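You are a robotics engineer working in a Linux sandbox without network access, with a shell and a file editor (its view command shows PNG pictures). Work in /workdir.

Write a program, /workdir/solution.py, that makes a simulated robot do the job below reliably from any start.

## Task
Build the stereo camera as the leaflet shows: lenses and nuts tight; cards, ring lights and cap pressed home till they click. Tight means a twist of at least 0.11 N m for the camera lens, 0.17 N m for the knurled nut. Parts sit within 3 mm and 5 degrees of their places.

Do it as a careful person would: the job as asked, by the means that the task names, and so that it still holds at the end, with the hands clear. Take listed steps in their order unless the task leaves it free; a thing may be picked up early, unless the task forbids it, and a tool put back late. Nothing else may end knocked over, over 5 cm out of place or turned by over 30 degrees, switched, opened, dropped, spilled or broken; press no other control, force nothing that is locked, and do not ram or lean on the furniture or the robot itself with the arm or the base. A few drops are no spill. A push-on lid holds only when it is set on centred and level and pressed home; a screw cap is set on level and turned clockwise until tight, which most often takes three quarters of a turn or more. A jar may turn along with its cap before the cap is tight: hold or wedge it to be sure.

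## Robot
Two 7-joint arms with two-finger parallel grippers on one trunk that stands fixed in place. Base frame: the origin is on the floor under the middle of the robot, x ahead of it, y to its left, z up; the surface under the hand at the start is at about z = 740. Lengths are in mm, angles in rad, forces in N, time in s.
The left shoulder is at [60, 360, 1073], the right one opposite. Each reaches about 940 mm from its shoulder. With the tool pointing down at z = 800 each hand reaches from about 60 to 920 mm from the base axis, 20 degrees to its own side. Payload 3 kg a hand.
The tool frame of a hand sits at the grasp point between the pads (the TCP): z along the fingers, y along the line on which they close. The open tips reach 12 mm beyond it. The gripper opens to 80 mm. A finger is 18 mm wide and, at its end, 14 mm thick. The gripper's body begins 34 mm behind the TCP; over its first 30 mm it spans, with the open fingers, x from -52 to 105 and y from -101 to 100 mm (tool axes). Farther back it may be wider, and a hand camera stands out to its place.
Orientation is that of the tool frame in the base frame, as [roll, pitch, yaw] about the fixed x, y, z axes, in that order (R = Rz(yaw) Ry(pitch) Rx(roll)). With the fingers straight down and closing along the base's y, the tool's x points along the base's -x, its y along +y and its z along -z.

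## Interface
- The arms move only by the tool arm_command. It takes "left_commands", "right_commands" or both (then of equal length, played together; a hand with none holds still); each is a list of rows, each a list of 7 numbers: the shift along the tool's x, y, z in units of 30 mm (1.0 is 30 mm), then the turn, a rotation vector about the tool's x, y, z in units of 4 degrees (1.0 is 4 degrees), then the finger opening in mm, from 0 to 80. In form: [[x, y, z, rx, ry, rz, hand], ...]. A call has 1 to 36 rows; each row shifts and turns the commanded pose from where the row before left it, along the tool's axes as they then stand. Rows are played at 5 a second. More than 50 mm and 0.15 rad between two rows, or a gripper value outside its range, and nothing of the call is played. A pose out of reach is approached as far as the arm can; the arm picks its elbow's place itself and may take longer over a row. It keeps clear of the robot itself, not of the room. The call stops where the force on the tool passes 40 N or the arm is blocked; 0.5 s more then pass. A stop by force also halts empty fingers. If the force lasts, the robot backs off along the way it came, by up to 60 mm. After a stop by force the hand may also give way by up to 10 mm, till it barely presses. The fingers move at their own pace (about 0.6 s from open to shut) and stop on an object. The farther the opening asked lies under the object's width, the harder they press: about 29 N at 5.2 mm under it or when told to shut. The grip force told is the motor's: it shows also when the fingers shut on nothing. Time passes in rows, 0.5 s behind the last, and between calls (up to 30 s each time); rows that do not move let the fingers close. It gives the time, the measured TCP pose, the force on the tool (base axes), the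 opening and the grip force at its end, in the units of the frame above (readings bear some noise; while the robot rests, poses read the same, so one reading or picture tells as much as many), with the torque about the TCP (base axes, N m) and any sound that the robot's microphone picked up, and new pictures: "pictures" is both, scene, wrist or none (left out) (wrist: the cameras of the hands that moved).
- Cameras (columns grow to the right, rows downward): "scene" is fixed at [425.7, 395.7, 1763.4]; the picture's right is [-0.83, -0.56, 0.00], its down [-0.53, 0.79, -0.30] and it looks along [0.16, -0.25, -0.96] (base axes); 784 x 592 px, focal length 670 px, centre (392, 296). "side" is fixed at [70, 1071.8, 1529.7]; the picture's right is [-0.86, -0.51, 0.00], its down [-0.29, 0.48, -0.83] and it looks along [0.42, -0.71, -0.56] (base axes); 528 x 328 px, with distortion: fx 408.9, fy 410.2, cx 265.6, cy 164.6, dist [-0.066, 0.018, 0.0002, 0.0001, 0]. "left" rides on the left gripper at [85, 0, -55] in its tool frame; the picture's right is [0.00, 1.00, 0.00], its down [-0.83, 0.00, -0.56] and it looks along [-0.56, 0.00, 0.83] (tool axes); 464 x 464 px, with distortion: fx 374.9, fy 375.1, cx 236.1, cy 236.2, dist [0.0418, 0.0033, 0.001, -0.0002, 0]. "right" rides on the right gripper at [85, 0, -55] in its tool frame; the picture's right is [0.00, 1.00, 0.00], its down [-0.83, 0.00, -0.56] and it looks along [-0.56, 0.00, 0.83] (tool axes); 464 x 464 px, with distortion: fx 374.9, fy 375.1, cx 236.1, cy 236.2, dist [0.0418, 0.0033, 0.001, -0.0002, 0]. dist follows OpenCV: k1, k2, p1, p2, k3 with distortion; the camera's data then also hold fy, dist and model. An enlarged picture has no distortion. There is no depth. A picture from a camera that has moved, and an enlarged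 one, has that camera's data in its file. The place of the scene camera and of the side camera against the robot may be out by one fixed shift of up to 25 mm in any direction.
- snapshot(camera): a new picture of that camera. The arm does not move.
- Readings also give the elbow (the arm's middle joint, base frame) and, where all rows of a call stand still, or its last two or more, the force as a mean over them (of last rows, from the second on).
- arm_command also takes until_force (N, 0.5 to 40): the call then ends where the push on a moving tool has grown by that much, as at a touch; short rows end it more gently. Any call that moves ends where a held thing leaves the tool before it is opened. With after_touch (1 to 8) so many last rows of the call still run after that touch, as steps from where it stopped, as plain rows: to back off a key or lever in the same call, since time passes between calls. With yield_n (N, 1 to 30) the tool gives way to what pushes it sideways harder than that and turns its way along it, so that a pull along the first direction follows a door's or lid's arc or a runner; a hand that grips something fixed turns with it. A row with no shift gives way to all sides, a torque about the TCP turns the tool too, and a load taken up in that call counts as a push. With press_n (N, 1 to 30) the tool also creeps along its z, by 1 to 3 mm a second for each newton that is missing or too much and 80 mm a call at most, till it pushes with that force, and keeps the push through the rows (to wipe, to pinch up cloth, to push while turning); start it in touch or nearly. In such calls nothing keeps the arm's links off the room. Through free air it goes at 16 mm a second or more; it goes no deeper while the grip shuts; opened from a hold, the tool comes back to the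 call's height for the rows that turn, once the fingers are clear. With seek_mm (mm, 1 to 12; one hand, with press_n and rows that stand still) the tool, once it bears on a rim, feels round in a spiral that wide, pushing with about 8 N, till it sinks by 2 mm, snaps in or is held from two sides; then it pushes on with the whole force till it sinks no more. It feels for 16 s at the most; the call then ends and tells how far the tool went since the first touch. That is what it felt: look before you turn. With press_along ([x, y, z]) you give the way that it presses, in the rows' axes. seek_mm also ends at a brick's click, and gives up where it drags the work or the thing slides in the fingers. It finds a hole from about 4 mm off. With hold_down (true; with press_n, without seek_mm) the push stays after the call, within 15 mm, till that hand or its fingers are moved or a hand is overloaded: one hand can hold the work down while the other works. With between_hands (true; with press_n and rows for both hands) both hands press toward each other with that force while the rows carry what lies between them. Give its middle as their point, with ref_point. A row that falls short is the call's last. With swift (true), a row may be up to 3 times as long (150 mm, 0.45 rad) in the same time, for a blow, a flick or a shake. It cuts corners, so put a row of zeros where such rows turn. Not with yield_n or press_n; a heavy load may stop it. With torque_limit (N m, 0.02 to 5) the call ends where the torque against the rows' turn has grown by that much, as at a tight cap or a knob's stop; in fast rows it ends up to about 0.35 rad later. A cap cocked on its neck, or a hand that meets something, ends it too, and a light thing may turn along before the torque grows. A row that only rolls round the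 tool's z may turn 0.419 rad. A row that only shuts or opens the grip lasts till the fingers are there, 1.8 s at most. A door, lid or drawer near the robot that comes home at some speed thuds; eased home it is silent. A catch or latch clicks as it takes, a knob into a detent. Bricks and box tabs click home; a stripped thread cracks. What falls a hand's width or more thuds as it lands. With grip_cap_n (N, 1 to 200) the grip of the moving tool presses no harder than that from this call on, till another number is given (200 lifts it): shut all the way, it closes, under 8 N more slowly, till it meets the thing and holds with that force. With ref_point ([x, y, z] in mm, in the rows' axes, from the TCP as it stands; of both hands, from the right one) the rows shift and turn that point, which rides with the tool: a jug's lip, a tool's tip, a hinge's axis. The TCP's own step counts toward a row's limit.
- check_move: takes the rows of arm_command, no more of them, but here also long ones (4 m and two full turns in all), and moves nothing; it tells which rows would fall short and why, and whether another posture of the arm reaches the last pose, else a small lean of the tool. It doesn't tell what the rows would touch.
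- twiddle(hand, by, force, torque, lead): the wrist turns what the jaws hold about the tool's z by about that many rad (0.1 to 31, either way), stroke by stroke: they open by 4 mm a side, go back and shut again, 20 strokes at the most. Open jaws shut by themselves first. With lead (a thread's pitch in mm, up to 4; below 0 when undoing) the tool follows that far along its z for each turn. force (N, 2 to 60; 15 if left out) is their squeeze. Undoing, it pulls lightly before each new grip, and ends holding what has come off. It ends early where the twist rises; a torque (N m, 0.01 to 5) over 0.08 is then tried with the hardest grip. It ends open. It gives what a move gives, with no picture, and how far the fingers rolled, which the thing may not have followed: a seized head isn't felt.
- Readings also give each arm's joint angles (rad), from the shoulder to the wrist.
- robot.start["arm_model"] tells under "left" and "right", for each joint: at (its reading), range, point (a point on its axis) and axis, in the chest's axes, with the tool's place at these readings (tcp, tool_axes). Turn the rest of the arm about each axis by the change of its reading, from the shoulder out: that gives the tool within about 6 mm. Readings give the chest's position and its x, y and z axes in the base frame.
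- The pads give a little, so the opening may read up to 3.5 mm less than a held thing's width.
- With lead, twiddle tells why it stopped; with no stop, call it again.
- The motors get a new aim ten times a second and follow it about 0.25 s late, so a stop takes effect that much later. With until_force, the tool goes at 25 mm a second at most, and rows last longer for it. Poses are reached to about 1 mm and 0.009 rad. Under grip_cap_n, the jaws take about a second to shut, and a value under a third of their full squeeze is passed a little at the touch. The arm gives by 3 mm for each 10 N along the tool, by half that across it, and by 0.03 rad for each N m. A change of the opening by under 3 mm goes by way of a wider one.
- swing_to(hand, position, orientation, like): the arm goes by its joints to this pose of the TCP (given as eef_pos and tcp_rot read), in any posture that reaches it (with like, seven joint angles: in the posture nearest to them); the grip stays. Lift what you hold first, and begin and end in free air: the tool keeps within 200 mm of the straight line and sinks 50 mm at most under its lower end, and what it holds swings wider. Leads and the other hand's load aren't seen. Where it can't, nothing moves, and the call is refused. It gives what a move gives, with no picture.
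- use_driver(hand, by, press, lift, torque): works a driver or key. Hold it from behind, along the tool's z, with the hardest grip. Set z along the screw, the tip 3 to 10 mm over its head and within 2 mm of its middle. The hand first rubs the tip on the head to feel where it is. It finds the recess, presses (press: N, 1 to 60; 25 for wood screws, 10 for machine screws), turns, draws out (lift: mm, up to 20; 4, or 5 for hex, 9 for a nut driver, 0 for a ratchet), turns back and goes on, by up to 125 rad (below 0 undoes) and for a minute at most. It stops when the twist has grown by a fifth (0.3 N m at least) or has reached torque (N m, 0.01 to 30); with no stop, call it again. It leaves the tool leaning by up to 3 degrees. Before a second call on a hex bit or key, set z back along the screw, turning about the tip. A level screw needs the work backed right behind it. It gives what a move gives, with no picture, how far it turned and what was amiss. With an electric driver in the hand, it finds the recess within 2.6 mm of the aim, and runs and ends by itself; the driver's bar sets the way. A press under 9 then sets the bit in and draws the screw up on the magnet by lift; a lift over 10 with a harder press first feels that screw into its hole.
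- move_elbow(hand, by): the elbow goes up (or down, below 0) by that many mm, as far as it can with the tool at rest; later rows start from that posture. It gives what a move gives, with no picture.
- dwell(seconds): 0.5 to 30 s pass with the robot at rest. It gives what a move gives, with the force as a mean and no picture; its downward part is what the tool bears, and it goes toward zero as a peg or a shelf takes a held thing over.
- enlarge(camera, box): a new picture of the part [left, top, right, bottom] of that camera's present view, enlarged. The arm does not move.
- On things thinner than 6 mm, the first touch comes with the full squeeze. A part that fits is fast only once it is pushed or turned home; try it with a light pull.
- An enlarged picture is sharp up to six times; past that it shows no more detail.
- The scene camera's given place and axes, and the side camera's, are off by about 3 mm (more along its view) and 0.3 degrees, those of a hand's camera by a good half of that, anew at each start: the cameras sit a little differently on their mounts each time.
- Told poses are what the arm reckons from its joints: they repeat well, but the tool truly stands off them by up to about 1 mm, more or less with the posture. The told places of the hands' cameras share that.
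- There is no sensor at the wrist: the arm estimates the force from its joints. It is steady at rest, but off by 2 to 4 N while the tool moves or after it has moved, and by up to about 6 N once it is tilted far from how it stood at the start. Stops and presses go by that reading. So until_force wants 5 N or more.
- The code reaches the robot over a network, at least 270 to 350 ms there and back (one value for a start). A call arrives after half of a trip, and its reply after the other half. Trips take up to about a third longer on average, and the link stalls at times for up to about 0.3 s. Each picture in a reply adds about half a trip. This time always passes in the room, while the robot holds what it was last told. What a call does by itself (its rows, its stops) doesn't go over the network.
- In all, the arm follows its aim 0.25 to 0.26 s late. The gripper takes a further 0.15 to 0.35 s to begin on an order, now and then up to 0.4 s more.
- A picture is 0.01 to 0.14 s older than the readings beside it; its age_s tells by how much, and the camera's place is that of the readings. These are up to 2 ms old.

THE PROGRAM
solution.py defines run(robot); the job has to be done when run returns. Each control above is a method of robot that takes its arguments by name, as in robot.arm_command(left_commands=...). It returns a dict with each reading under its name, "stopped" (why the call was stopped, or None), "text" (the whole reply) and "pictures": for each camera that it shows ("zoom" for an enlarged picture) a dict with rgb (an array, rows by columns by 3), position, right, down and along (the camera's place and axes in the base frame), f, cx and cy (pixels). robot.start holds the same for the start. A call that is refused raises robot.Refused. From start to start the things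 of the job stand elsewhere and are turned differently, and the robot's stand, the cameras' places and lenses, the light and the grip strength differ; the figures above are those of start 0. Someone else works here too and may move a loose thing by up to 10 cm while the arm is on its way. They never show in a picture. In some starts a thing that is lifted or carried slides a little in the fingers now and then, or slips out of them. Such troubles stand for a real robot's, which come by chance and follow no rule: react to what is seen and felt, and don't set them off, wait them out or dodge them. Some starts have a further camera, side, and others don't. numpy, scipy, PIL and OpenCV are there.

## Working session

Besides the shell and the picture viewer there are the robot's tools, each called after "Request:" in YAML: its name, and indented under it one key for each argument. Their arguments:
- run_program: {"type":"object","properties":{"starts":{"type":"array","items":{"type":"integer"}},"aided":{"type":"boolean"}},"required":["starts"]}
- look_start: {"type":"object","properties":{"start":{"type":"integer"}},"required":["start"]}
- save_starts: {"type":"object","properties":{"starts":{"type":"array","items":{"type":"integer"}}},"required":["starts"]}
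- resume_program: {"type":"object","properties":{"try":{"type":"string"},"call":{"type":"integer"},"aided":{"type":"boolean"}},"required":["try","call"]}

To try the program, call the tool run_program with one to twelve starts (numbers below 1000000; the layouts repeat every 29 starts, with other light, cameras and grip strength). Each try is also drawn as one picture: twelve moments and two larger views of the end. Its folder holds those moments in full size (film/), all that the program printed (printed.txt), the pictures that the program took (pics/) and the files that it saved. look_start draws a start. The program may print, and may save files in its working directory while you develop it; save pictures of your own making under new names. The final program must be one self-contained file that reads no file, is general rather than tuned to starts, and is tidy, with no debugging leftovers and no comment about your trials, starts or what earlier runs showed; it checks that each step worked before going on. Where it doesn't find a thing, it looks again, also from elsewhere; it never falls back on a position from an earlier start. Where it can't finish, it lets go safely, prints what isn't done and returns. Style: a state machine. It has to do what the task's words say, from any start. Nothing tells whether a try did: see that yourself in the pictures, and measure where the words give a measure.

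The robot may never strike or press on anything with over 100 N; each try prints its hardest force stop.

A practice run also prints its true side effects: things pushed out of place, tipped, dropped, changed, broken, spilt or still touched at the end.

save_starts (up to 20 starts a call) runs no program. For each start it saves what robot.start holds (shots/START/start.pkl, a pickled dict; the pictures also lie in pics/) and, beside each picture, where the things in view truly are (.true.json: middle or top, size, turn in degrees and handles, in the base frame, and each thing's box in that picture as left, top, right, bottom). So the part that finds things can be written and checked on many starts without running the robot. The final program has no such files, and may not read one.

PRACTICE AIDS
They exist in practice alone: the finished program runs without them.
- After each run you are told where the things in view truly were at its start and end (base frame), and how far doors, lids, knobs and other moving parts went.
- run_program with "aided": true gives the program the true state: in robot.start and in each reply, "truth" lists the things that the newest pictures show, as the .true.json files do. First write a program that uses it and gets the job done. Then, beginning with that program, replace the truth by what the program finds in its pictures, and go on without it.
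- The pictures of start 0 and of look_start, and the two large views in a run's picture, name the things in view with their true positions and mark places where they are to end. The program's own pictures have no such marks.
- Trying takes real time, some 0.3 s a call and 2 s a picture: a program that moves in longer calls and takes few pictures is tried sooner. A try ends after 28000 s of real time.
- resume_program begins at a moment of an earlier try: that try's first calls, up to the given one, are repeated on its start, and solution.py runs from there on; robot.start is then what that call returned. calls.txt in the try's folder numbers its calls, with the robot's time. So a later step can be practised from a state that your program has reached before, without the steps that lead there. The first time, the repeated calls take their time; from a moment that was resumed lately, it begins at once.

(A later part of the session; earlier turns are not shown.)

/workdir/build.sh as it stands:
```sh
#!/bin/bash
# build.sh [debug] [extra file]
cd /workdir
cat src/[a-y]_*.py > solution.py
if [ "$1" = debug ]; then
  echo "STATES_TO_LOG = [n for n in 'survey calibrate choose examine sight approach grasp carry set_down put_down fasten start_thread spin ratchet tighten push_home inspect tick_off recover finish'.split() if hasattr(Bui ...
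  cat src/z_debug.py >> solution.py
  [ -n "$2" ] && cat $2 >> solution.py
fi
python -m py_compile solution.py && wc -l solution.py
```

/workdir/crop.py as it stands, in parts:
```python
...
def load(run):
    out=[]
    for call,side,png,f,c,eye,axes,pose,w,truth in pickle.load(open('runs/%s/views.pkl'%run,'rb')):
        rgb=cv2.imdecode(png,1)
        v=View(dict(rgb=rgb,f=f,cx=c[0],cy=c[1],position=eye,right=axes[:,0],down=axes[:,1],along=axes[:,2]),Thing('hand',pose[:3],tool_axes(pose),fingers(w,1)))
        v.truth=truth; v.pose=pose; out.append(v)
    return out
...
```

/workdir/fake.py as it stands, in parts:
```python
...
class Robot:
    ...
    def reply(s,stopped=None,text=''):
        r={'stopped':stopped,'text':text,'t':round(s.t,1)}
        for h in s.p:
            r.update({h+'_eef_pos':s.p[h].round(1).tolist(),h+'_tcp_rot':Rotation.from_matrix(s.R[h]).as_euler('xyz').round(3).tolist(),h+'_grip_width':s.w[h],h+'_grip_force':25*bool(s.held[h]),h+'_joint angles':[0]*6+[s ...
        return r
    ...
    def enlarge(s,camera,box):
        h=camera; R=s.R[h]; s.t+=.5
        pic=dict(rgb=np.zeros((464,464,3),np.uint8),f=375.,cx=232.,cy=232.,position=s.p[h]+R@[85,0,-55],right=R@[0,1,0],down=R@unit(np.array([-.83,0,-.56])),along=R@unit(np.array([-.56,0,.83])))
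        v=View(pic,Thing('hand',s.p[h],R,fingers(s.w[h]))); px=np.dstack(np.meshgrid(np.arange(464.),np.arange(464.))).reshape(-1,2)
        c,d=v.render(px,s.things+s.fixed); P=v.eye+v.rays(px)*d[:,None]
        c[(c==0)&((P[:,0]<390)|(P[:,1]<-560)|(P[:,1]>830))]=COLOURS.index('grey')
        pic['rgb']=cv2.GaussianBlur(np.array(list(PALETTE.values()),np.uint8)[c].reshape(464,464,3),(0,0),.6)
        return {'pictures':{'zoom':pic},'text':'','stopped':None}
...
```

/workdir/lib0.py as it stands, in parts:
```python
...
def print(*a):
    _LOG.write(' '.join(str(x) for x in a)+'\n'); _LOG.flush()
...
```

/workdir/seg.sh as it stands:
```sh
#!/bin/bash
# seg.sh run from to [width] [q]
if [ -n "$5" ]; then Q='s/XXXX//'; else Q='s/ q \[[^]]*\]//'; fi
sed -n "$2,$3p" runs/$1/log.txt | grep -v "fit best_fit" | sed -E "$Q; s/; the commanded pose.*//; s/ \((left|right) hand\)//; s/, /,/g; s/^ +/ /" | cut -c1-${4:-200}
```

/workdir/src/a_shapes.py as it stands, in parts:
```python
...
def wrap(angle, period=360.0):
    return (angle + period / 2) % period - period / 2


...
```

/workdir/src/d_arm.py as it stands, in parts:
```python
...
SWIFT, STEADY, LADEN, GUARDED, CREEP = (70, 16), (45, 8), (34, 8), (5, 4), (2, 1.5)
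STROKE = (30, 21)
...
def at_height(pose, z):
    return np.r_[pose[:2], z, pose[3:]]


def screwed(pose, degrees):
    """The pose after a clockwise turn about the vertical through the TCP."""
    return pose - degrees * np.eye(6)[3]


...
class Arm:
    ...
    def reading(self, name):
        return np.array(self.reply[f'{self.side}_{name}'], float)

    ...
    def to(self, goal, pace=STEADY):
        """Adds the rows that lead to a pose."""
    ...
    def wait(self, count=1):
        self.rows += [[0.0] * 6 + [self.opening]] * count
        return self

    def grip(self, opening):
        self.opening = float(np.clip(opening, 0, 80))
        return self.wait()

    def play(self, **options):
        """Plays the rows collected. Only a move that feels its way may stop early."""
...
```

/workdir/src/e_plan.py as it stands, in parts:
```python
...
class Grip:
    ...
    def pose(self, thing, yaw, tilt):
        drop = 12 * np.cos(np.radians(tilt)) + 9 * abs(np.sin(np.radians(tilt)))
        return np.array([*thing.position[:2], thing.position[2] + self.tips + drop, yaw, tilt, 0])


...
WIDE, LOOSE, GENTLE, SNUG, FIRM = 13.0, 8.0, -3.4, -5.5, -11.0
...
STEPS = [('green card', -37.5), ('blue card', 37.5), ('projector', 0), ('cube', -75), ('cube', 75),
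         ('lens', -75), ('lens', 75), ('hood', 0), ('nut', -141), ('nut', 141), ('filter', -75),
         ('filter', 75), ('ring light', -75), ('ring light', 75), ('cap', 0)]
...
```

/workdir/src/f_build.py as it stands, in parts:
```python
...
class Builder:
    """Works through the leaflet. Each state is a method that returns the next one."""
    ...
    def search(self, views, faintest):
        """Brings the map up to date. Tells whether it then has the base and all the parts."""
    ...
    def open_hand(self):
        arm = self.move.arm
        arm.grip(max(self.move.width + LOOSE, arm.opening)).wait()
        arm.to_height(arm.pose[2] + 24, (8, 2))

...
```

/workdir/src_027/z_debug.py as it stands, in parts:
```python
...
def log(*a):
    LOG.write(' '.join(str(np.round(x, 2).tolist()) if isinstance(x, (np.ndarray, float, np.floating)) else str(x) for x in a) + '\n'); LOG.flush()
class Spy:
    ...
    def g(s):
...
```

```bash
cd /workdir && cat > t16.py <<'E'
import re,glob,sys,numpy as np
for f in sorted(glob.glob('runs/%s_start*/log.txt'%sys.argv[1])):
    L=open(f).read().split('\n'); out=[]; full=0
    for i,l in enumerate(L):
        if l.startswith('== tighten'):
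            s=''; g=[]; z=[]
            for m in L[i+1:]:
                if m.startswith(('==','!!')): break
                if "'torqu'" in m:
                    r=re.search(r'stopped in row (\d+)',m); s+=' '+(r.group(1) if r else '-'); g.append(float(re.search(r' w [\d.]+ ([\d.]+)',m).group(1))); z.append(float(re.search(r'\[[-\d.]+, [-\d.]+, ([\d.]+)\] F',m).group(1)))
                    side=m.split()[3]
            out.append('%s g%.0f z%.1f:%s'%(side,np.mean(g),np.mean(z),s))
        m=re.search(r"'press': 4.* w [\d.]+ ([\d.]+)",l)
        if m: full=m.group(1)
    print(f[9:-8],'full',full,' | '.join(out))
E
python t16.py 028; python t16.py 024; python - <<'E'
import pickle
V=pickle.load(open('/workdir/runs/028_start186/views.pkl','rb'))
last=None
for k,v in enumerate(V):
    T=v[-1] or []
    b=[t['yaw'] for t in T if t['name']=='camera base']; n=[(t['yaw'],t['centre']) for t in T if t['name']=='knurled nut' and t['centre'][1]<100]
    if n and b and (b,n)!=last: print(k,v[0],b,n); last=(b,n)
E
```

```text
start174 full 36.1 r g28 z779.4: - 2 2 | l g28 z779.2: - - 2 3
start175 full 32.7 l g34 z778.8: - 2 9 | r g34 z779.2: - 2 - 2 2
start176 full 30.3 l g33 z779.0: - 3 3 | r g33 z778.9: - 6 4
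start177 full 26.9 l g27 z778.8: - 4 - 2 2 | r g27 z778.9: - - - 7 10
start178 full 29.3 l g30 z779.5: - 13 2 | r g30 z778.8: - 2 2
start180 full 24.8 r g27 z779.3: - 2 2 | l g27 z778.9: - - 2 6
start184 full 31.5 l g33 z779.4: - - 4 3 | r g33 z779.1: 5 - - 2 2
start185 full 24.5 l g26 z779.0: - - 2 - 2 3 | r g26 z779.3: - 2 3
start186 full 14.7 l g28 z779.1: - 3 3 | r g27 z779.3: - - - - - - - - - - - - - - - - 2 - - - | r g29 z779.7: - - 4 - - - - - - - - 7 - 8 - - - - - - | r g28 z779.6: - 9 - - 10 - - 12 - - - 11 - - - - - - - - | r g26 z779.6: 14 14
start187 full 25.4 l g26 z779.9: - 3 3 | r g26 z778.4: - 13 3
start191 full 32.4 l g34 z779.3: - 11 13 | r g34 z778.6: - 3 3
start192 full 23.4 l g24 z778.2: - - - - - - - - - - - - - - - - - - - 9 | l g24 z778.7: - 9 9 | r g24 z779.0: - 4 10
start10 full 40.4 l g24 z779.2: - 3 2 | r g24 z778.5: - 12 2
start13 full 29.4 l g31 z779.9: - - 8 8 | r g31 z778.8: - 8 3
start14 full 24.6 r g25 z778.7: - 12 2 | l g25 z779.0: 10 - - 2 2
start15 full 30.3 r g30 z779.6: - 14 2 | l g30 z778.9: - 4 2
start16 full 33.7 l g29 z779.1: - 2 - 3 3 | r g29 z779.4: - 14 13
start17 full 34.8 
start18 full 25.8 l g27 z779.1: - 5 3 | r g27 z779.1: - 13 - 2 2
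start19 full 35.1 r g27 z778.7: - 7 13 | l g28 z779.0: - 3 3
start5 full 34.3 r g29 z778.8: - - 5 6 | l g30 z779.4: - - 2 2
start7 full 39.4 l g26 z779.0: - - 2 3 | r g27 z779.1: 3 3
start8 full 25.6 l g27 z778.4: - - 9 7 | r g27 z779.6: - 2 3
start9 full 32.6 l g34 z779.2: - 9 2 | r g34 z778.8: - 15 2
43 213 [-79.0] [(-142.0, [625.0, 5.0, 857.0])]
44 316 [-81.0] [(156.0, [626.0, 6.0, 765.0])]
73 479 [-81.0] [(143.0, [625.0, 7.0, 765.0])]
83 594 [-82.0] [(137.0, [626.0, 6.0, 765.0])]
93 635 [-82.0] [(137.0, [627.0, 5.0, 765.0])]
```

```bash
cd /workdir && ./seg.sh 028_start186 462 500 200 q | tail -32 | cut -c1-150 | grep -E "^ \. (21[5-9]|22[01]|23[0-7])|fit|look"; echo; ./seg.sh 028_start186 700 722 170 q; echo; ./seg.sh 028_start186 985 1000 200 q
```

```text
 . 215 661.6 r 1  [625.4,5.8,804.3] F [-1.1,2.0,0.6] Tz -0.2 w 23.5 39.7 q [-0.3,1.2,1.0,1.5,-0.6,1.1,-1.7] 
 . 216 663.2 r 4 {'until': 9} [625.8,6.4,786.7] F [0.4,1.3,0.4] Tz -0.08 w 23.5 39.2 q [-0.3,1.2,1.0,1.5,-0.6,1.1,-1.7] 
 . 217 665.2 r 8 {'until': 6} [625.8,5.4,781.1] F [-1.0,-0.2,0.1] Tz -0.26 w 23.5 39.6 q [-0.3,1.2,1.0,1.5,-0.6,1.0,-1.7] ["stopped in row 6: force
 . 218 667.2 r 5 {'until': 12} [625.9,5.7,779.5] F [-1.8,-0.7,0.6] Tz -0.3 w 23.5 39.0 q [-0.3,1.2,1.0,1.5,-0.6,1.0,-1.7] ["stopped in row 5: force
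 . 219 670.6 r 12 {'press': 4} [625.7,5.5,779.4] F [-1.0,0.3,1.6] Tz -0.18 w 23.5 39.5 q [0.0,0.9,0.5,1.9,-0.5,0.1,-0.3] 
 . 220 672.0 r 2  [625.6,5.7,779.2] F [-1.2,1.2,0.6] Tz -0.22 w 32.6 0.1 q [-0.0,0.9,0.5,1.9,-0.5,0.1,-0.3] 
 . 221 681.4 r 33  [624.8,5.7,779.2] F [-3.1,0.3,1.7] Tz -0.19 w 24.5 16.1 q [-0.0,0.9,0.5,1.9,-0.6,0.1,-0.2] 
 . 230 761.8 r 6  [625.8,5.9,778.9] F [0.2,0.5,-0.2] Tz -0.22 w 32.0 0.0 q [-0.3,1.3,1.0,1.5,-0.7,1.1,-1.7] 
 . 231 763.4 r 2 {'grip_': 31} [626.0,6.0,779.1] F [-0.5,0.8,-1.1] Tz -0.26 w 23.8 27.2 q [-0.3,1.3,1.0,1.5,-0.7,1.1,-1.6] 
 . 232 767.2 r 15 {'torqu': 0.17} [625.6,5.7,779.0] F [-0.4,1.6,0.0] Tz -0.18 w 23.8 27.4 q [-0.3,1.2,1.0,1.6,-0.7,0.8,-1.3] 
 . 233 771.0 r 15  [625.5,5.7,779.2] F [-0.3,1.8,0.6] Tz -0.16 w 23.8 27.2 q [-0.1,0.9,0.6,1.9,-0.7,0.1,-0.2] 
 . 234 773.5 r 6  [625.9,6.2,779.1] F [-0.7,0.3,0.6] Tz -0.35 w 32.0 0.0 q [-0.3,1.3,1.0,1.5,-0.7,1.1,-1.7] 
 . 235 775.4 r 2 {'grip_': 31} [626.2,5.8,779.3] F [-0.6,0.4,0.6] Tz -0.38 w 23.5 28.4 q [-0.3,1.3,1.0,1.5,-0.7,1.1,-1.7] 
 . 236 779.2 r 15 {'torqu': 0.17} [625.6,5.5,779.3] F [1.1,0.5,0.9] Tz -0.03 w 23.8 29.5 q [-0.3,1.2,1.0,1.6,-0.7,0.8,-1.3] 
 . 237 783.1 r 15  [625.3,5.6,779.6] F [-3.7,-2.4,2.7] Tz -0.03 w 23.5 28.4 q [-0.1,0.9,0.6,1.9,-0.7,0.1,-0.2] 

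== grasp 1151.4 9
 . 389 1153.8 r 4  [624.7,6.5,793.2] F [-0.2,-0.1,1.5] Tz -0.18 w 32.0 0.1 q [0.9,0.9,-0.5,1.5,1.0,1.2,-2.4] 
 . 390 1155.7 r 5 {'until': 10} [624.9,5.7,774.4] F [-1.0,1.1,0.6] Tz -0.1 w 32.0 0.0 q [0.9,1.0,-0.5,1.5,1.0,1.2,-2.4] 
 . 391 1157.3 r 2 {'grip_': 200} [624.9,6.0,774.6] F [-0.1,1.7,0.8] Tz -0.09 w 23.8 16.3 q [0.9,1.0,-0.5,1.5,1.0,1.2,-2.4] 
== fasten 1157.3 9
== start_thread 1157.3 9
 . 392 1160.5 r 12 {'press': 4} [625.0,5.6,773.2] F [1.9,2.5,3.5] Tz -0.11 w 24.5 18.0 q [1.0,0.8,-0.5,1.8,1.4,0.5,-1.6] 
 . 393 1162.3 r 2  [624.6,5.6,779.9] F [-0.6,2.0,0.8] Tz -0.2 w 32.3 0.0 q [1.0,0.8,-0.5,1.8,1.4,0.5,-1.6] 
== ratchet 1162.3 9
== tighten 1162.3 9
 . 394 1164.4 r 6  [624.4,4.6,780.0] F [-0.6,1.2,0.2] Tz -0.18 w 32.3 0.0 q [0.8,0.9,-0.5,1.5,0.9,1.2,-2.4] 
 . 395 1166.3 r 2 {'grip_': 31} [624.7,5.1,780.5] F [-1.3,1.1,3.2] Tz -0.13 w 23.5 27.4 q [0.8,0.9,-0.5,1.5,0.9,1.2,-2.4] 
 . 396 1171.0 r 15 {'torqu': 0.17} [624.7,4.5,780.5] F [-0.9,-0.1,3.6] Tz -0.11 w 23.5 28.3 q [0.9,0.9,-0.5,1.6,1.0,1.0,-2.2] 
 . 397 1174.8 r 15  [623.8,4.9,780.7] F [-1.9,1.4,1.4] Tz -0.19 w 23.8 29.4 q [1.0,0.8,-0.5,1.8,1.4,0.5,-1.6] 
 . 398 1177.2 r 6  [625.1,4.8,779.4] F [0.3,0.4,1.0] Tz -0.29 w 32.0 0.1 q [0.8,1.0,-0.5,1.5,0.9,1.2,-2.4] 
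 . 399 1178.9 r 2 {'grip_': 31} [625.1,4.8,779.4] F [1.1,1.2,1.0] Tz -0.14 w 23.5 28.2 q [0.8,0.9,-0.5,1.5,0.9,1.2,-2.4] 
 . 400 1183.2 r 15 {'torqu': 0.17} [624.9,3.8,779.6] F [-0.1,-3.4,0.9] Tz -0.29 w 23.8 28.2 q [0.9,0.9,-0.5,1.6,1.0,1.0,-2.2] 
 . 401 1187.0 r 15  [624.3,5.4,780.2] F [-2.9,0.2,4.0] Tz 0.06 w 23.8 28.9 q [1.0,0.8,-0.5,1.8,1.4,0.5,-1.6] 
 . 402 1189.9 r 6  [624.2,4.7,779.7] F [0.4,0.4,0.4] Tz -0.22 w 32.0 0.0 q [0.8,0.9,-0.4,1.5,0.9,1.1,-2.4] 
 . 403 1191.7 r 2 {'grip_': 31} [624.8,5.1,780.0] F [-0.4,0.9,3.0] Tz -0.05 w 23.5 28.1 q [0.8,0.9,-0.4,1.5,0.9,1.1,-2.4] 
 . 404 1193.7 r 15 {'torqu': 0.17} [624.7,5.2,780.0] F [0.2,2.0,0.6] Tz -0.13 w 23.8 29.1 q [0.8,0.9,-0.4,1.5,0.9,1.1,-2.4] ['stopped in row 4: the torque grew by the amo
 . 405 1196.5 r 10  [624.7,4.4,779.8] F [-3.8,-4.1,4.4] Tz 0.1 w 23.5 28.7 q [0.9,0.8,-0.4,1.7,1.1,0.8,-2.1] 
 . 406 1199.2 r 4  [625.1,6.3,778.7] F [-0.2,1.3,-0.2] Tz -0.14 w 32.6 0.0 q [0.8,0.9,-0.4,1.5,0.9,1.1,-2.4] 

== tighten 1789.0 9
 . 626 1791.1 r 6  [627.5,2.8,779.3] F [1.3,1.6,-0.2] Tz -0.22 w 32.0 0.2 q [2.8,-1.5,-1.9,1.5,-1.0,1.2,-1.5] 
 . 627 1792.9 r 2 {'grip_': 31} [627.6,2.9,779.3] F [1.2,0.4,0.6] Tz -0.14 w 23.8 27.8 q [2.8,-1.5,-1.9,1.5,-1.0,1.2,-1.5] 
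 . 628 1797.2 r 15 {'torqu': 0.17} [627.5,2.3,779.5] F [-1.8,0.3,0.7] Tz -0.12 w 23.5 26.2 q [2.7,-1.5,-1.9,1.6,-1.0,1.0,-1.2] ['stopped in row 14: the torque grew by the amount asked
 . 629 1799.2 r 6  [626.3,3.4,779.5] F [-1.4,0.1,0.9] Tz -0.05 w 23.8 26.5 q [2.6,-1.4,-2.0,1.7,-1.1,0.8,-0.8] 
 . 630 1801.2 r 4  [626.9,4.0,779.4] F [0.3,0.7,0.6] Tz -0.2 w 32.6 0.0 q [2.8,-1.5,-1.9,1.5,-1.0,1.2,-1.5] 
 . 631 1802.8 r 2 {'grip_': 31} [626.7,4.2,779.6] F [0.7,2.1,0.6] Tz -0.19 w 23.8 27.9 q [2.8,-1.5,-1.9,1.5,-1.0,1.2,-1.5] 
 . 632 1806.5 r 15 {'torqu': 0.17} [626.4,4.1,779.7] F [0.3,2.0,1.1] Tz -0.3 w 23.8 26.8 q [2.7,-1.5,-1.9,1.6,-1.0,1.0,-1.1] ['stopped in row 14: the torque grew by the amount asked
 . 633 1808.6 r 6  [626.4,3.7,779.7] F [-3.9,-0.7,5.1] Tz -0.09 w 23.8 27.7 q [2.6,-1.4,-2.0,1.7,-1.1,0.8,-0.8] 
== inspect 1808.6 9
 . 634 1812.7 r 12  [626.6,3.8,858.6] F [0.0,1.5,0.3] Tz -0.25 w 32.6 0.0 q [2.7,-1.4,-1.8,1.5,-0.9,1.3,-1.5] 
 look 93 [626.6,3.8,858.6,136.59,-26.18,-0.18]
 fit locate_assembly base 10 score 0.67 n 383 moved [-0.13,0.18,-0.41] [0.0,0.0,-0.02] at [605.86,144.64,739.59] -81.9 truth [607.0,143.0,752.0] yaw -82.0 tilt 0 foot 740.0
 fit inspect nut 1 score 0.91 n 59 moved [0.0,0.0,-0.39] [0.0,0.0,0.0] at [625.66,5.04,756.2] -81.9 truth [627.0,5.0,765.0] yaw 137.0 tilt 0 foot 757.0
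```

```bash
cd /workdir && grep -n -E "^(!!|   (plan.*nut|identify|likeliest)|== (start_thread|tighten))" runs/028_start192/log.txt | cut -c1-170; python - <<'E'
import pickle
V=pickle.load(open('/workdir/runs/028_start192/views.pkl','rb'))
last=None
for k,v in enumerate(V):
    T=v[-1] or []
    b=[t['yaw'] for t in T if t['name']=='camera base']; n=[(t['yaw'],t['centre']) for t in T if t['name']=='knurled nut' and t['centre'][2]>750]
    if n and b and (b,n)!=last: print(k,v[0],b,n); last=(b,n)
E
```

```text
281:== start_thread 233.3 5
325:== start_thread 343.6 6
379:   plan left nut step 24.2 [614.72, 169.35, 757.23, -70.0, -26.0, 0.0] -> [627.39, 111.63, 774.69, -57.64, -26.0, 0.0] cost 8.56 cpu 0.15
407:== start_thread 487.8 8
420:== tighten 579.0 8
501:!! tighten Setback the nut does not get tight 
536:   identify nut sure 0.74 [628.12, 112.28, 765.13] lean 0 guess [627.57, 112.78, 764.57] truth [628.0, 111.0, 765.0] yaw 69.0 tilt 0 foot 757.0
538:   plan left nut resume 24.2 [628.45, 113.46, 774.36, -57.91, -26.0, 0.0] -> [628.45, 113.46, 773.76, -57.91, -26.0, 0.0] cost 6.32 cpu 0.05
548:== start_thread 860.4 8
552:== tighten 865.1 8
574:   plan left nut relocate 24.2 [621.61, 326.61, 754.5, -50.0, 0.0, 0.0] -> [508.0, -152.0, 754.5, -110.0, 0.0, 0.0] cost 16.74 cpu 1.0
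599:   plan right nut step 24.2 [508.3, -152.45, 757.23, 59.9, -26.0, 0.0] -> [598.38, -167.11, 773.97, 121.45, -26.0, 0.0] cost 8.68 cpu 0.1
628:== start_thread 949.8 9
641:== tighten 1040.3 9
40 173 [-95.0] [(118.0, [628.0, 111.0, 857.0])]
41 272 [-96.0] [(69.0, [628.0, 111.0, 765.0])]
51 312 [-96.0] [(68.0, [629.0, 112.0, 765.0])]
53 320 [-96.0] [(68.0, [629.0, 112.0, 765.0]), (-30.0, [508.0, -154.0, 840.0])]
54 328 [-96.0] [(68.0, [629.0, 112.0, 765.0])]
55 334 [-96.0] [(68.0, [629.0, 112.0, 765.0]), (28.0, [599.0, -168.0, 857.0])]
56 363 [-97.0] [(67.0, [631.0, 112.0, 765.0]), (3.0, [599.0, -166.0, 765.0])]
71 441 [-97.0] [(67.0, [631.0, 112.0, 765.0]), (3.0, [598.0, -166.0, 765.0])]
```

```bash
cd /workdir && cat > exp_tight.py <<'E'

def run(robot):
    """development only: how tight the nuts get"""
    STEPS[:] = [s for s in STEPS if s[0] in ('hood', 'nut')]
    b = Builder(Spy(robot))
    def rel(arm):
        o = b.robot.snapshot(camera='scene'); T = o.get('truth') or []
        o = b.robot.enlarge(camera=arm.side, box=[0, 0, 464, 464]); T = (o.get('truth') or []) + T
        base = [t for t in T if t['name'] == 'camera base']; nuts = [t for t in T if t['name'] == 'knurled nut']
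        n = min(nuts, key=lambda t: np.linalg.norm(np.array(t['centre'][:2]) - arm.pose[:2]))
        return 'rel %.0f z %s base %s' % (wrap(n['yaw'] - base[0]['yaw']), n['centre'][2], base[0]['yaw']) if base else 'no base'
    def stroke(s, cap, pace, limit, span, dz=0):
        move, arm = s.move, s.move.arm; place = at_height(move.place, move.place[2] + dz)
        arm.grip(move.width + LOOSE).to(place, STROKE).wait().play(swift=True)
        arm.grip(0).wait().play(grip_cap_n=cap); g = float(arm.reading('grip_force'))
        hit = arm.to(screwed(place, span), (5, pace)).wait().play(torque_limit=limit)
        import re
        return (re.search(r'row (\d+)', arm.reply['stopped']).group(1) if hit else '-'), g
    def tighten(s):
        move, arm = s.move, s.move.arm; was = False; seq = ''
        for k in range(7):
            hit, g = stroke(s, 31, 1.5, 0.17, 21); seq += ' ' + hit; hit = hit != '-'
            arm.to(screwed(move.place, 36 if hit else 76), GUARDED).wait().play()
            if hit and was: break
            was = hit
        log('R normal', arm.side, 'g', g, seq, rel(arm))
        for cap, pace, dz in ((31, 1.5, 0), (31, 5, 0), (31, 5, -3), (200, 5, -3)):
            out = []
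            for limit in (0.14, 0.17, 0.2, 0.23, 0.26, 0.3):
                hit, g = stroke(s, cap, pace, limit, 21 if pace < 2 else 35, dz); out.append(hit)
                if out[-2:] == ['-', '-']: break
            log('R cap', cap, 'pace', pace, 'dz', dz, 'g', g, ' '.join(out), rel(arm))
        s.fastened = True; s.open_hand()
        return s.inspect
    Builder.tighten = tighten
    try: b.run()
    finally: log('end', b.robot.last['t'], len(b.mounted))
E
./build.sh debug exp_tight.py; for s in 180 187; do grep -n -E "^(!!|   (plan.*nut|identify|likeliest))" runs/028_start$s/log.txt | cut -c1-170; done
```

```text
2433 solution.py
380:   plan left nut relocate 24.2 [581.83, 505.86, 754.5, -30.0, 0.0, 0.0] -> [676.0, 64.0, 754.5, -70.0, 0.0, 0.0] cost 16.47 cpu 1.11
406:   plan right nut step 24.2 [676.55, 63.92, 757.23, 100.01, -26.0, 0.0] -> [561.7, 44.31, 774.64, 130.62, -26.0, 0.0] cost 8.46 cpu 0.14
469:   plan left nut step 24.2 [672.95, 274.75, 757.23, -150.0, -26.0, 0.0] -> [548.88, 327.29, 773.86, -49.62, -26.0, 0.0] cost 8.76 cpu 0.07
498:!! set_down Setback the nut does not go in 
523:!! set_down Setback the nut does not go in 
383:   plan left nut step 24.2 [641.11, 285.28, 757.23, -40.0, -26.0, 0.0] -> [546.98, 172.83, 774.56, -34.94, -26.0, 0.0] cost 8.63 cpu 0.17
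445:   plan right nut step 24.2 [571.57, 243.66, 757.23, -30.0, -26.0, 0.0] -> [627.48, -96.23, 774.1, 144.43, -26.0, 0.0] cost 12.89 cpu 0.08
460:!! carry Setback the nut has left the fingers 
494:   identify nut sure 0.84 [574.75, 243.41, 748.1] lean 0 guess [574.06, 243.59, 748.0] truth [574.0, 242.0, 748.0] yaw 139.0 tilt 0 foot 740.0
496:   plan right nut step 24.2 [574.75, 243.41, 757.33, -33.92, -26.0, 0.0] -> [626.27, -96.57, 774.1, 144.22, -26.0, 0.0] cost 13.43 cpu 0.07
527:!! set_down Setback the nut does not go in 
555:!! set_down Setback the nut does not go in 
583:!! set_down Setback the nut does not go in 
633:   plan right nut step 24.2 [575.93, 243.3, 757.33, -33.83, -26.0, 0.0] -> [621.47, -93.18, 773.58, 143.53, -26.0, 0.0] cost 19.42 cpu 0.69
740:!! grasp Setback the fingers did not get hold of the filter 
775:   identify filter sure 0.95 [564.25, -502.21, 747.1] lean 0 guess [555.83, -443.09, 747.1] truth [564.0, -502.0, 747.0] yaw 49.0 tilt 0 foot 740.0
```

Request:
run_program:
  starts: [186,192,191,177]
  aided: true

```text
start 186: the program ran to its end; ended at 667 s after 286 calls; force stops 0; side effects: none; picture: runs/029_start186/film.png
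truly, at the start (base frame, mm): camera base middle [603.0, 144.0, 752.0], turned -78.0 degrees; camera cube middle [730.0, 557.0, 759.0], turned -139.0 degrees; camera cube middle [620.0, 529.0, 759.0], turned 55.0 degrees; pattern projector middle [790.0, 507.0, 771.0], turned -126.0 degrees; camera hood middle [737.0, 93.0, 782.0], turned -98.0 degrees; lens filter middle [601.0, -304.0, 747.0], turned 175.0 degrees; lens filter middle [837.0, 59.0, 747.0], turned -157.0 degrees; image card middle [725.0, 410.0, 769.0], turned -90.0 degrees; power card middle [725.0, 470.0, 769.0], turned -90.0 degrees; camera lens middle [699.0, -150.0, 755.0], turned -83.0 degrees; camera lens middle [748.0, -235.0, 755.0], turned -31.0 degrees; knurled nut middle [474.0, 140.0, 748.0], turned 129.0 degrees; ring light middle [792.0, -130.0, 749.0], turned -115.0 degrees; knurled nut middle [691.0, 351.0, 748.0], turned -178.0 degrees; ring light middle [511.0, -119.0, 749.0], turned 92.0 degrees; projector cap middle [484.0, 51.0, 747.0], turned 50.0 degrees
truly, at the end (base frame, mm): camera base middle [604.0, 145.0, 752.0], turned -81.0 degrees; camera cube middle [730.0, 557.0, 759.0], turned -139.0 degrees; camera cube middle [620.0, 529.0, 759.0], turned 55.0 degrees; pattern projector middle [790.0, 507.0, 771.0], turned -126.0 degrees; camera hood middle [604.0, 146.0, 794.0], turned -81.0 degrees; lens filter middle [601.0, -304.0, 747.0], turned 175.0 degrees; lens filter middle [837.0, 59.0, 747.0], turned -157.0 degrees; image card middle [726.0, 410.0, 769.0], turned -90.0 degrees; power card middle [725.0, 470.0, 769.0], turned -90.0 degrees; camera lens middle [699.0, -150.0, 755.0], turned -83.0 degrees; camera lens middle [748.0, -235.0, 755.0], turned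 -31.0 degrees; knurled nut middle [627.0, 7.0, 765.0], turned 169.0 degrees; ring light middle [792.0, -130.0, 749.0], turned -115.0 degrees; knurled nut middle [582.0, 283.0, 765.0], turned 121.0 degrees; ring light middle [511.0, -119.0, 749.0], turned 92.0 degrees; projector cap middle [484.0, 51.0, 747.0], turned 50.0 degrees

start 192: the program ran to its end; ended at 766 s after 325 calls; force stops 0; side effects: none; picture: runs/029_start192/film.png
truly, at the start (base frame, mm): camera base middle [613.0, -29.0, 752.0], turned -95.0 degrees; camera cube middle [607.0, 249.0, 759.0], turned -26.0 degrees; camera cube middle [835.0, 184.0, 759.0], turned 31.0 degrees; pattern projector middle [830.0, 328.0, 771.0], turned -153.0 degrees; camera hood middle [711.0, 42.0, 782.0], turned -91.0 degrees; lens filter middle [507.0, -236.0, 747.0], turned 113.0 degrees; lens filter middle [819.0, 56.0, 747.0], turned 57.0 degrees; image card middle [725.0, 310.0, 769.0], turned -90.0 degrees; power card middle [725.0, 370.0, 769.0], turned -90.0 degrees; camera lens middle [613.0, -267.0, 755.0], turned -102.0 degrees; camera lens middle [497.0, -83.0, 755.0], turned 99.0 degrees; knurled nut middle [614.0, 169.0, 748.0], turned 106.0 degrees; ring light middle [811.0, -117.0, 749.0], turned 79.0 degrees; knurled nut middle [621.0, 325.0, 748.0], turned 31.0 degrees; ring light middle [741.0, -291.0, 749.0], turned 123.0 degrees; projector cap middle [800.0, -29.0, 747.0], turned 0.0 degrees
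truly, at the end (base frame, mm): camera base middle [616.0, -27.0, 752.0], turned -99.0 degrees; camera cube middle [607.0, 249.0, 759.0], turned -26.0 degrees; camera cube middle [835.0, 184.0, 759.0], turned 31.0 degrees; pattern projector middle [830.0, 328.0, 771.0], turned -153.0 degrees; camera hood middle [616.0, -27.0, 794.0], turned -99.0 degrees; lens filter middle [507.0, -236.0, 747.0], turned 113.0 degrees; lens filter middle [819.0, 56.0, 747.0], turned 57.0 degrees; image card middle [725.0, 310.0, 769.0], turned -90.0 degrees; power card middle [725.0, 370.0, 769.0], turned -90.0 degrees; camera lens middle [613.0, -267.0, 755.0], turned -102.0 degrees; camera lens middle [496.0, -78.0, 755.0], turned 111.0 degrees; knurled nut middle [637.0, 111.0, 765.0], turned 82.0 degrees; ring light middle [811.0, -117.0, 749.0], turned 79.0 degrees; knurled nut middle [595.0, -166.0, 765.0], turned 73.0 degrees; ring light middle [741.0, -291.0, 749.0], turned 123.0 degrees; projector cap middle [800.0, -29.0, 747.0], turned 0.0 degrees
Setback: the hood is not where it was thought to be

start 191: the program ran to its end; ended at 913 s after 399 calls; force stops 1, the hardest at 40 N; side effects: none; picture: runs/029_start191/film.png
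truly, at the start (base frame, mm): camera base middle [606.0, 1.0, 752.0], turned -95.0 degrees; camera cube middle [559.0, 297.0, 759.0], turned 48.0 degrees; camera cube middle [582.0, 236.0, 759.0], turned -160.0 degrees; pattern projector middle [565.0, 360.0, 771.0], turned 126.0 degrees; camera hood middle [733.0, -84.0, 782.0], turned -82.0 degrees; lens filter middle [537.0, -355.0, 747.0], turned -18.0 degrees; lens filter middle [845.0, -134.0, 747.0], turned 87.0 degrees; image card middle [725.0, 260.0, 769.0], turned -90.0 degrees; power card middle [725.0, 320.0, 769.0], turned -90.0 degrees; camera lens middle [481.0, 15.0, 755.0], turned -170.0 degrees; camera lens middle [499.0, -426.0, 755.0], turned -156.0 degrees; knurled nut middle [611.0, 423.0, 748.0], turned 15.0 degrees; ring light middle [455.0, -102.0, 749.0], turned -143.0 degrees; knurled nut middle [830.0, 145.0, 748.0], turned -66.0 degrees; ring light middle [807.0, -327.0, 749.0], turned 61.0 degrees; projector cap middle [607.0, -361.0, 747.0], turned -38.0 degrees
truly, at the end (base frame, mm): camera base middle [610.0, 4.0, 752.0], turned -99.0 degrees; camera cube middle [559.0, 297.0, 759.0], turned 48.0 degrees; camera cube middle [546.0, 209.0, 759.0], turned -136.0 degrees; pattern projector middle [550.0, 381.0, 752.0], turned -54.0 degrees; camera hood middle [610.0, 5.0, 794.0], turned -99.0 degrees; lens filter middle [537.0, -355.0, 747.0], turned -18.0 degrees; lens filter middle [845.0, -134.0, 747.0], turned 87.0 degrees; image card middle [725.0, 260.0, 769.0], turned -90.0 degrees; power card middle [725.0, 320.0, 769.0], turned -90.0 degrees; camera lens middle [481.0, 15.0, 755.0], turned -170.0 degrees; camera lens middle [499.0, -426.0, 755.0], turned -156.0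 degrees; knurled nut middle [588.0, -134.0, 765.0], turned 173.0 degrees; ring light middle [455.0, -102.0, 749.0], turned -143.0 degrees; knurled nut middle [632.0, 142.0, 765.0], turned -119.0 degrees; ring light middle [807.0, -327.0, 749.0], turned 61.0 degrees; projector cap middle [607.0, -361.0, 747.0], turned -38.0 degrees
Setback: the fingers did not get hold of the nut
Setback: the left arm was stopped in row 4 (left hand): the force on the tool passed its limit at 40 N (the readings are from after the stop)

start 177: the program ran to its end; ended at 2115 s after 1043 calls; force stops 0; side effects: none; picture: runs/029_start177/film.png
truly, at the start (base frame, mm): camera base middle [591.0, 198.0, 752.0], turned -96.0 degrees; camera cube middle [864.0, 449.0, 759.0], turned 157.0 degrees; camera cube middle [724.0, 677.0, 759.0], turned -170.0 degrees; pattern projector middle [493.0, 385.0, 771.0], turned 2.0 degrees; camera hood middle [843.0, 155.0, 782.0], turned 85.0 degrees; lens filter middle [730.0, 53.0, 747.0], turned 167.0 degrees; lens filter middle [764.0, 169.0, 747.0], turned -10.0 degrees; image card middle [725.0, 460.0, 769.0], turned -90.0 degrees; power card middle [725.0, 520.0, 769.0], turned -90.0 degrees; camera lens middle [549.0, -55.0, 755.0], turned -124.0 degrees; camera lens middle [545.0, -132.0, 755.0], turned -147.0 degrees; knurled nut middle [617.0, 564.0, 748.0], turned 39.0 degrees; ring light middle [488.0, 155.0, 749.0], turned -101.0 degrees; knurled nut middle [684.0, 357.0, 748.0], turned -124.0 degrees; ring light middle [478.0, 20.0, 749.0], turned -121.0 degrees; projector cap middle [640.0, -149.0, 747.0], turned -90.0 degrees
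truly, at the end (base frame, mm): camera base middle [592.0, 199.0, 752.0], turned -97.0 degrees; camera cube middle [864.0, 449.0, 759.0], turned 157.0 degrees; camera cube middle [724.0, 677.0, 759.0], turned -170.0 degrees; pattern projector middle [493.0, 385.0, 771.0], turned 2.0 degrees; camera hood middle [591.0, 200.0, 794.0], turned 83.0 degrees; lens filter middle [747.0, 55.0, 747.0], turned 162.0 degrees; lens filter middle [769.0, 169.0, 747.0], turned -10.0 degrees; image card middle [725.0, 460.0, 769.0], turned -90.0 degrees; power card middle [725.0, 520.0, 769.0], turned -90.0 degrees; camera lens middle [538.0, -62.0, 755.0], turned -121.0 degrees; camera lens middle [545.0, -132.0, 755.0], turned -147.0 degrees; knurled nut middle [608.0, 338.0, 765.0], turned -14.0 degrees; ring light middle [488.0, 155.0, 749.0], turned -101.0 degrees; knurled nut middle [575.0, 60.0, 765.0], turned 14.0 degrees; ring light middle [478.0, 20.0, 749.0], turned -121.0 degrees; projector cap middle [639.0, -149.0, 747.0], turned -89.0 degrees
Setback: the hood does not go in
Setback: the hood does not go in
Setback: the fingers did not get hold of the hood
Setback: the hood does not go in
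Setback: the hood does not go in
Setback: the hood does not go in
Setback: the hood does not go in
Setback: the hood does not go in
Setback: the hood does not go in
Setback: the hood does not go in
Setback: the hood does not go in
Setback: the hood does not go in
Setback: the fingers did not get hold of the nut
Setback: the nut is not where it was thought to be
Setback: the nut has left the fingers
Setback: the nut is not where it was thought to be
Setback: the nut has left the fingers
Setback: the left arm was stopped in row 7 (left hand): the arm was blocked (forearm on something outside)
Setback: the left arm was stopped in row 7 (left hand): the arm was blocked (forearm on something outside)
Setback: the left arm was stopped in row 7 (left hand): the arm was blocked (forearm on something outside)
Setback: the left arm was stopped in row 7 (left hand): the arm was blocked (forearm on something outside)
Setback: the left arm was stopped in row 7 (left hand): the arm was blocked (forearm on something outside)
Setback: the left arm was stopped in row 6 (left hand): the arm was blocked (forearm on something outside)
```

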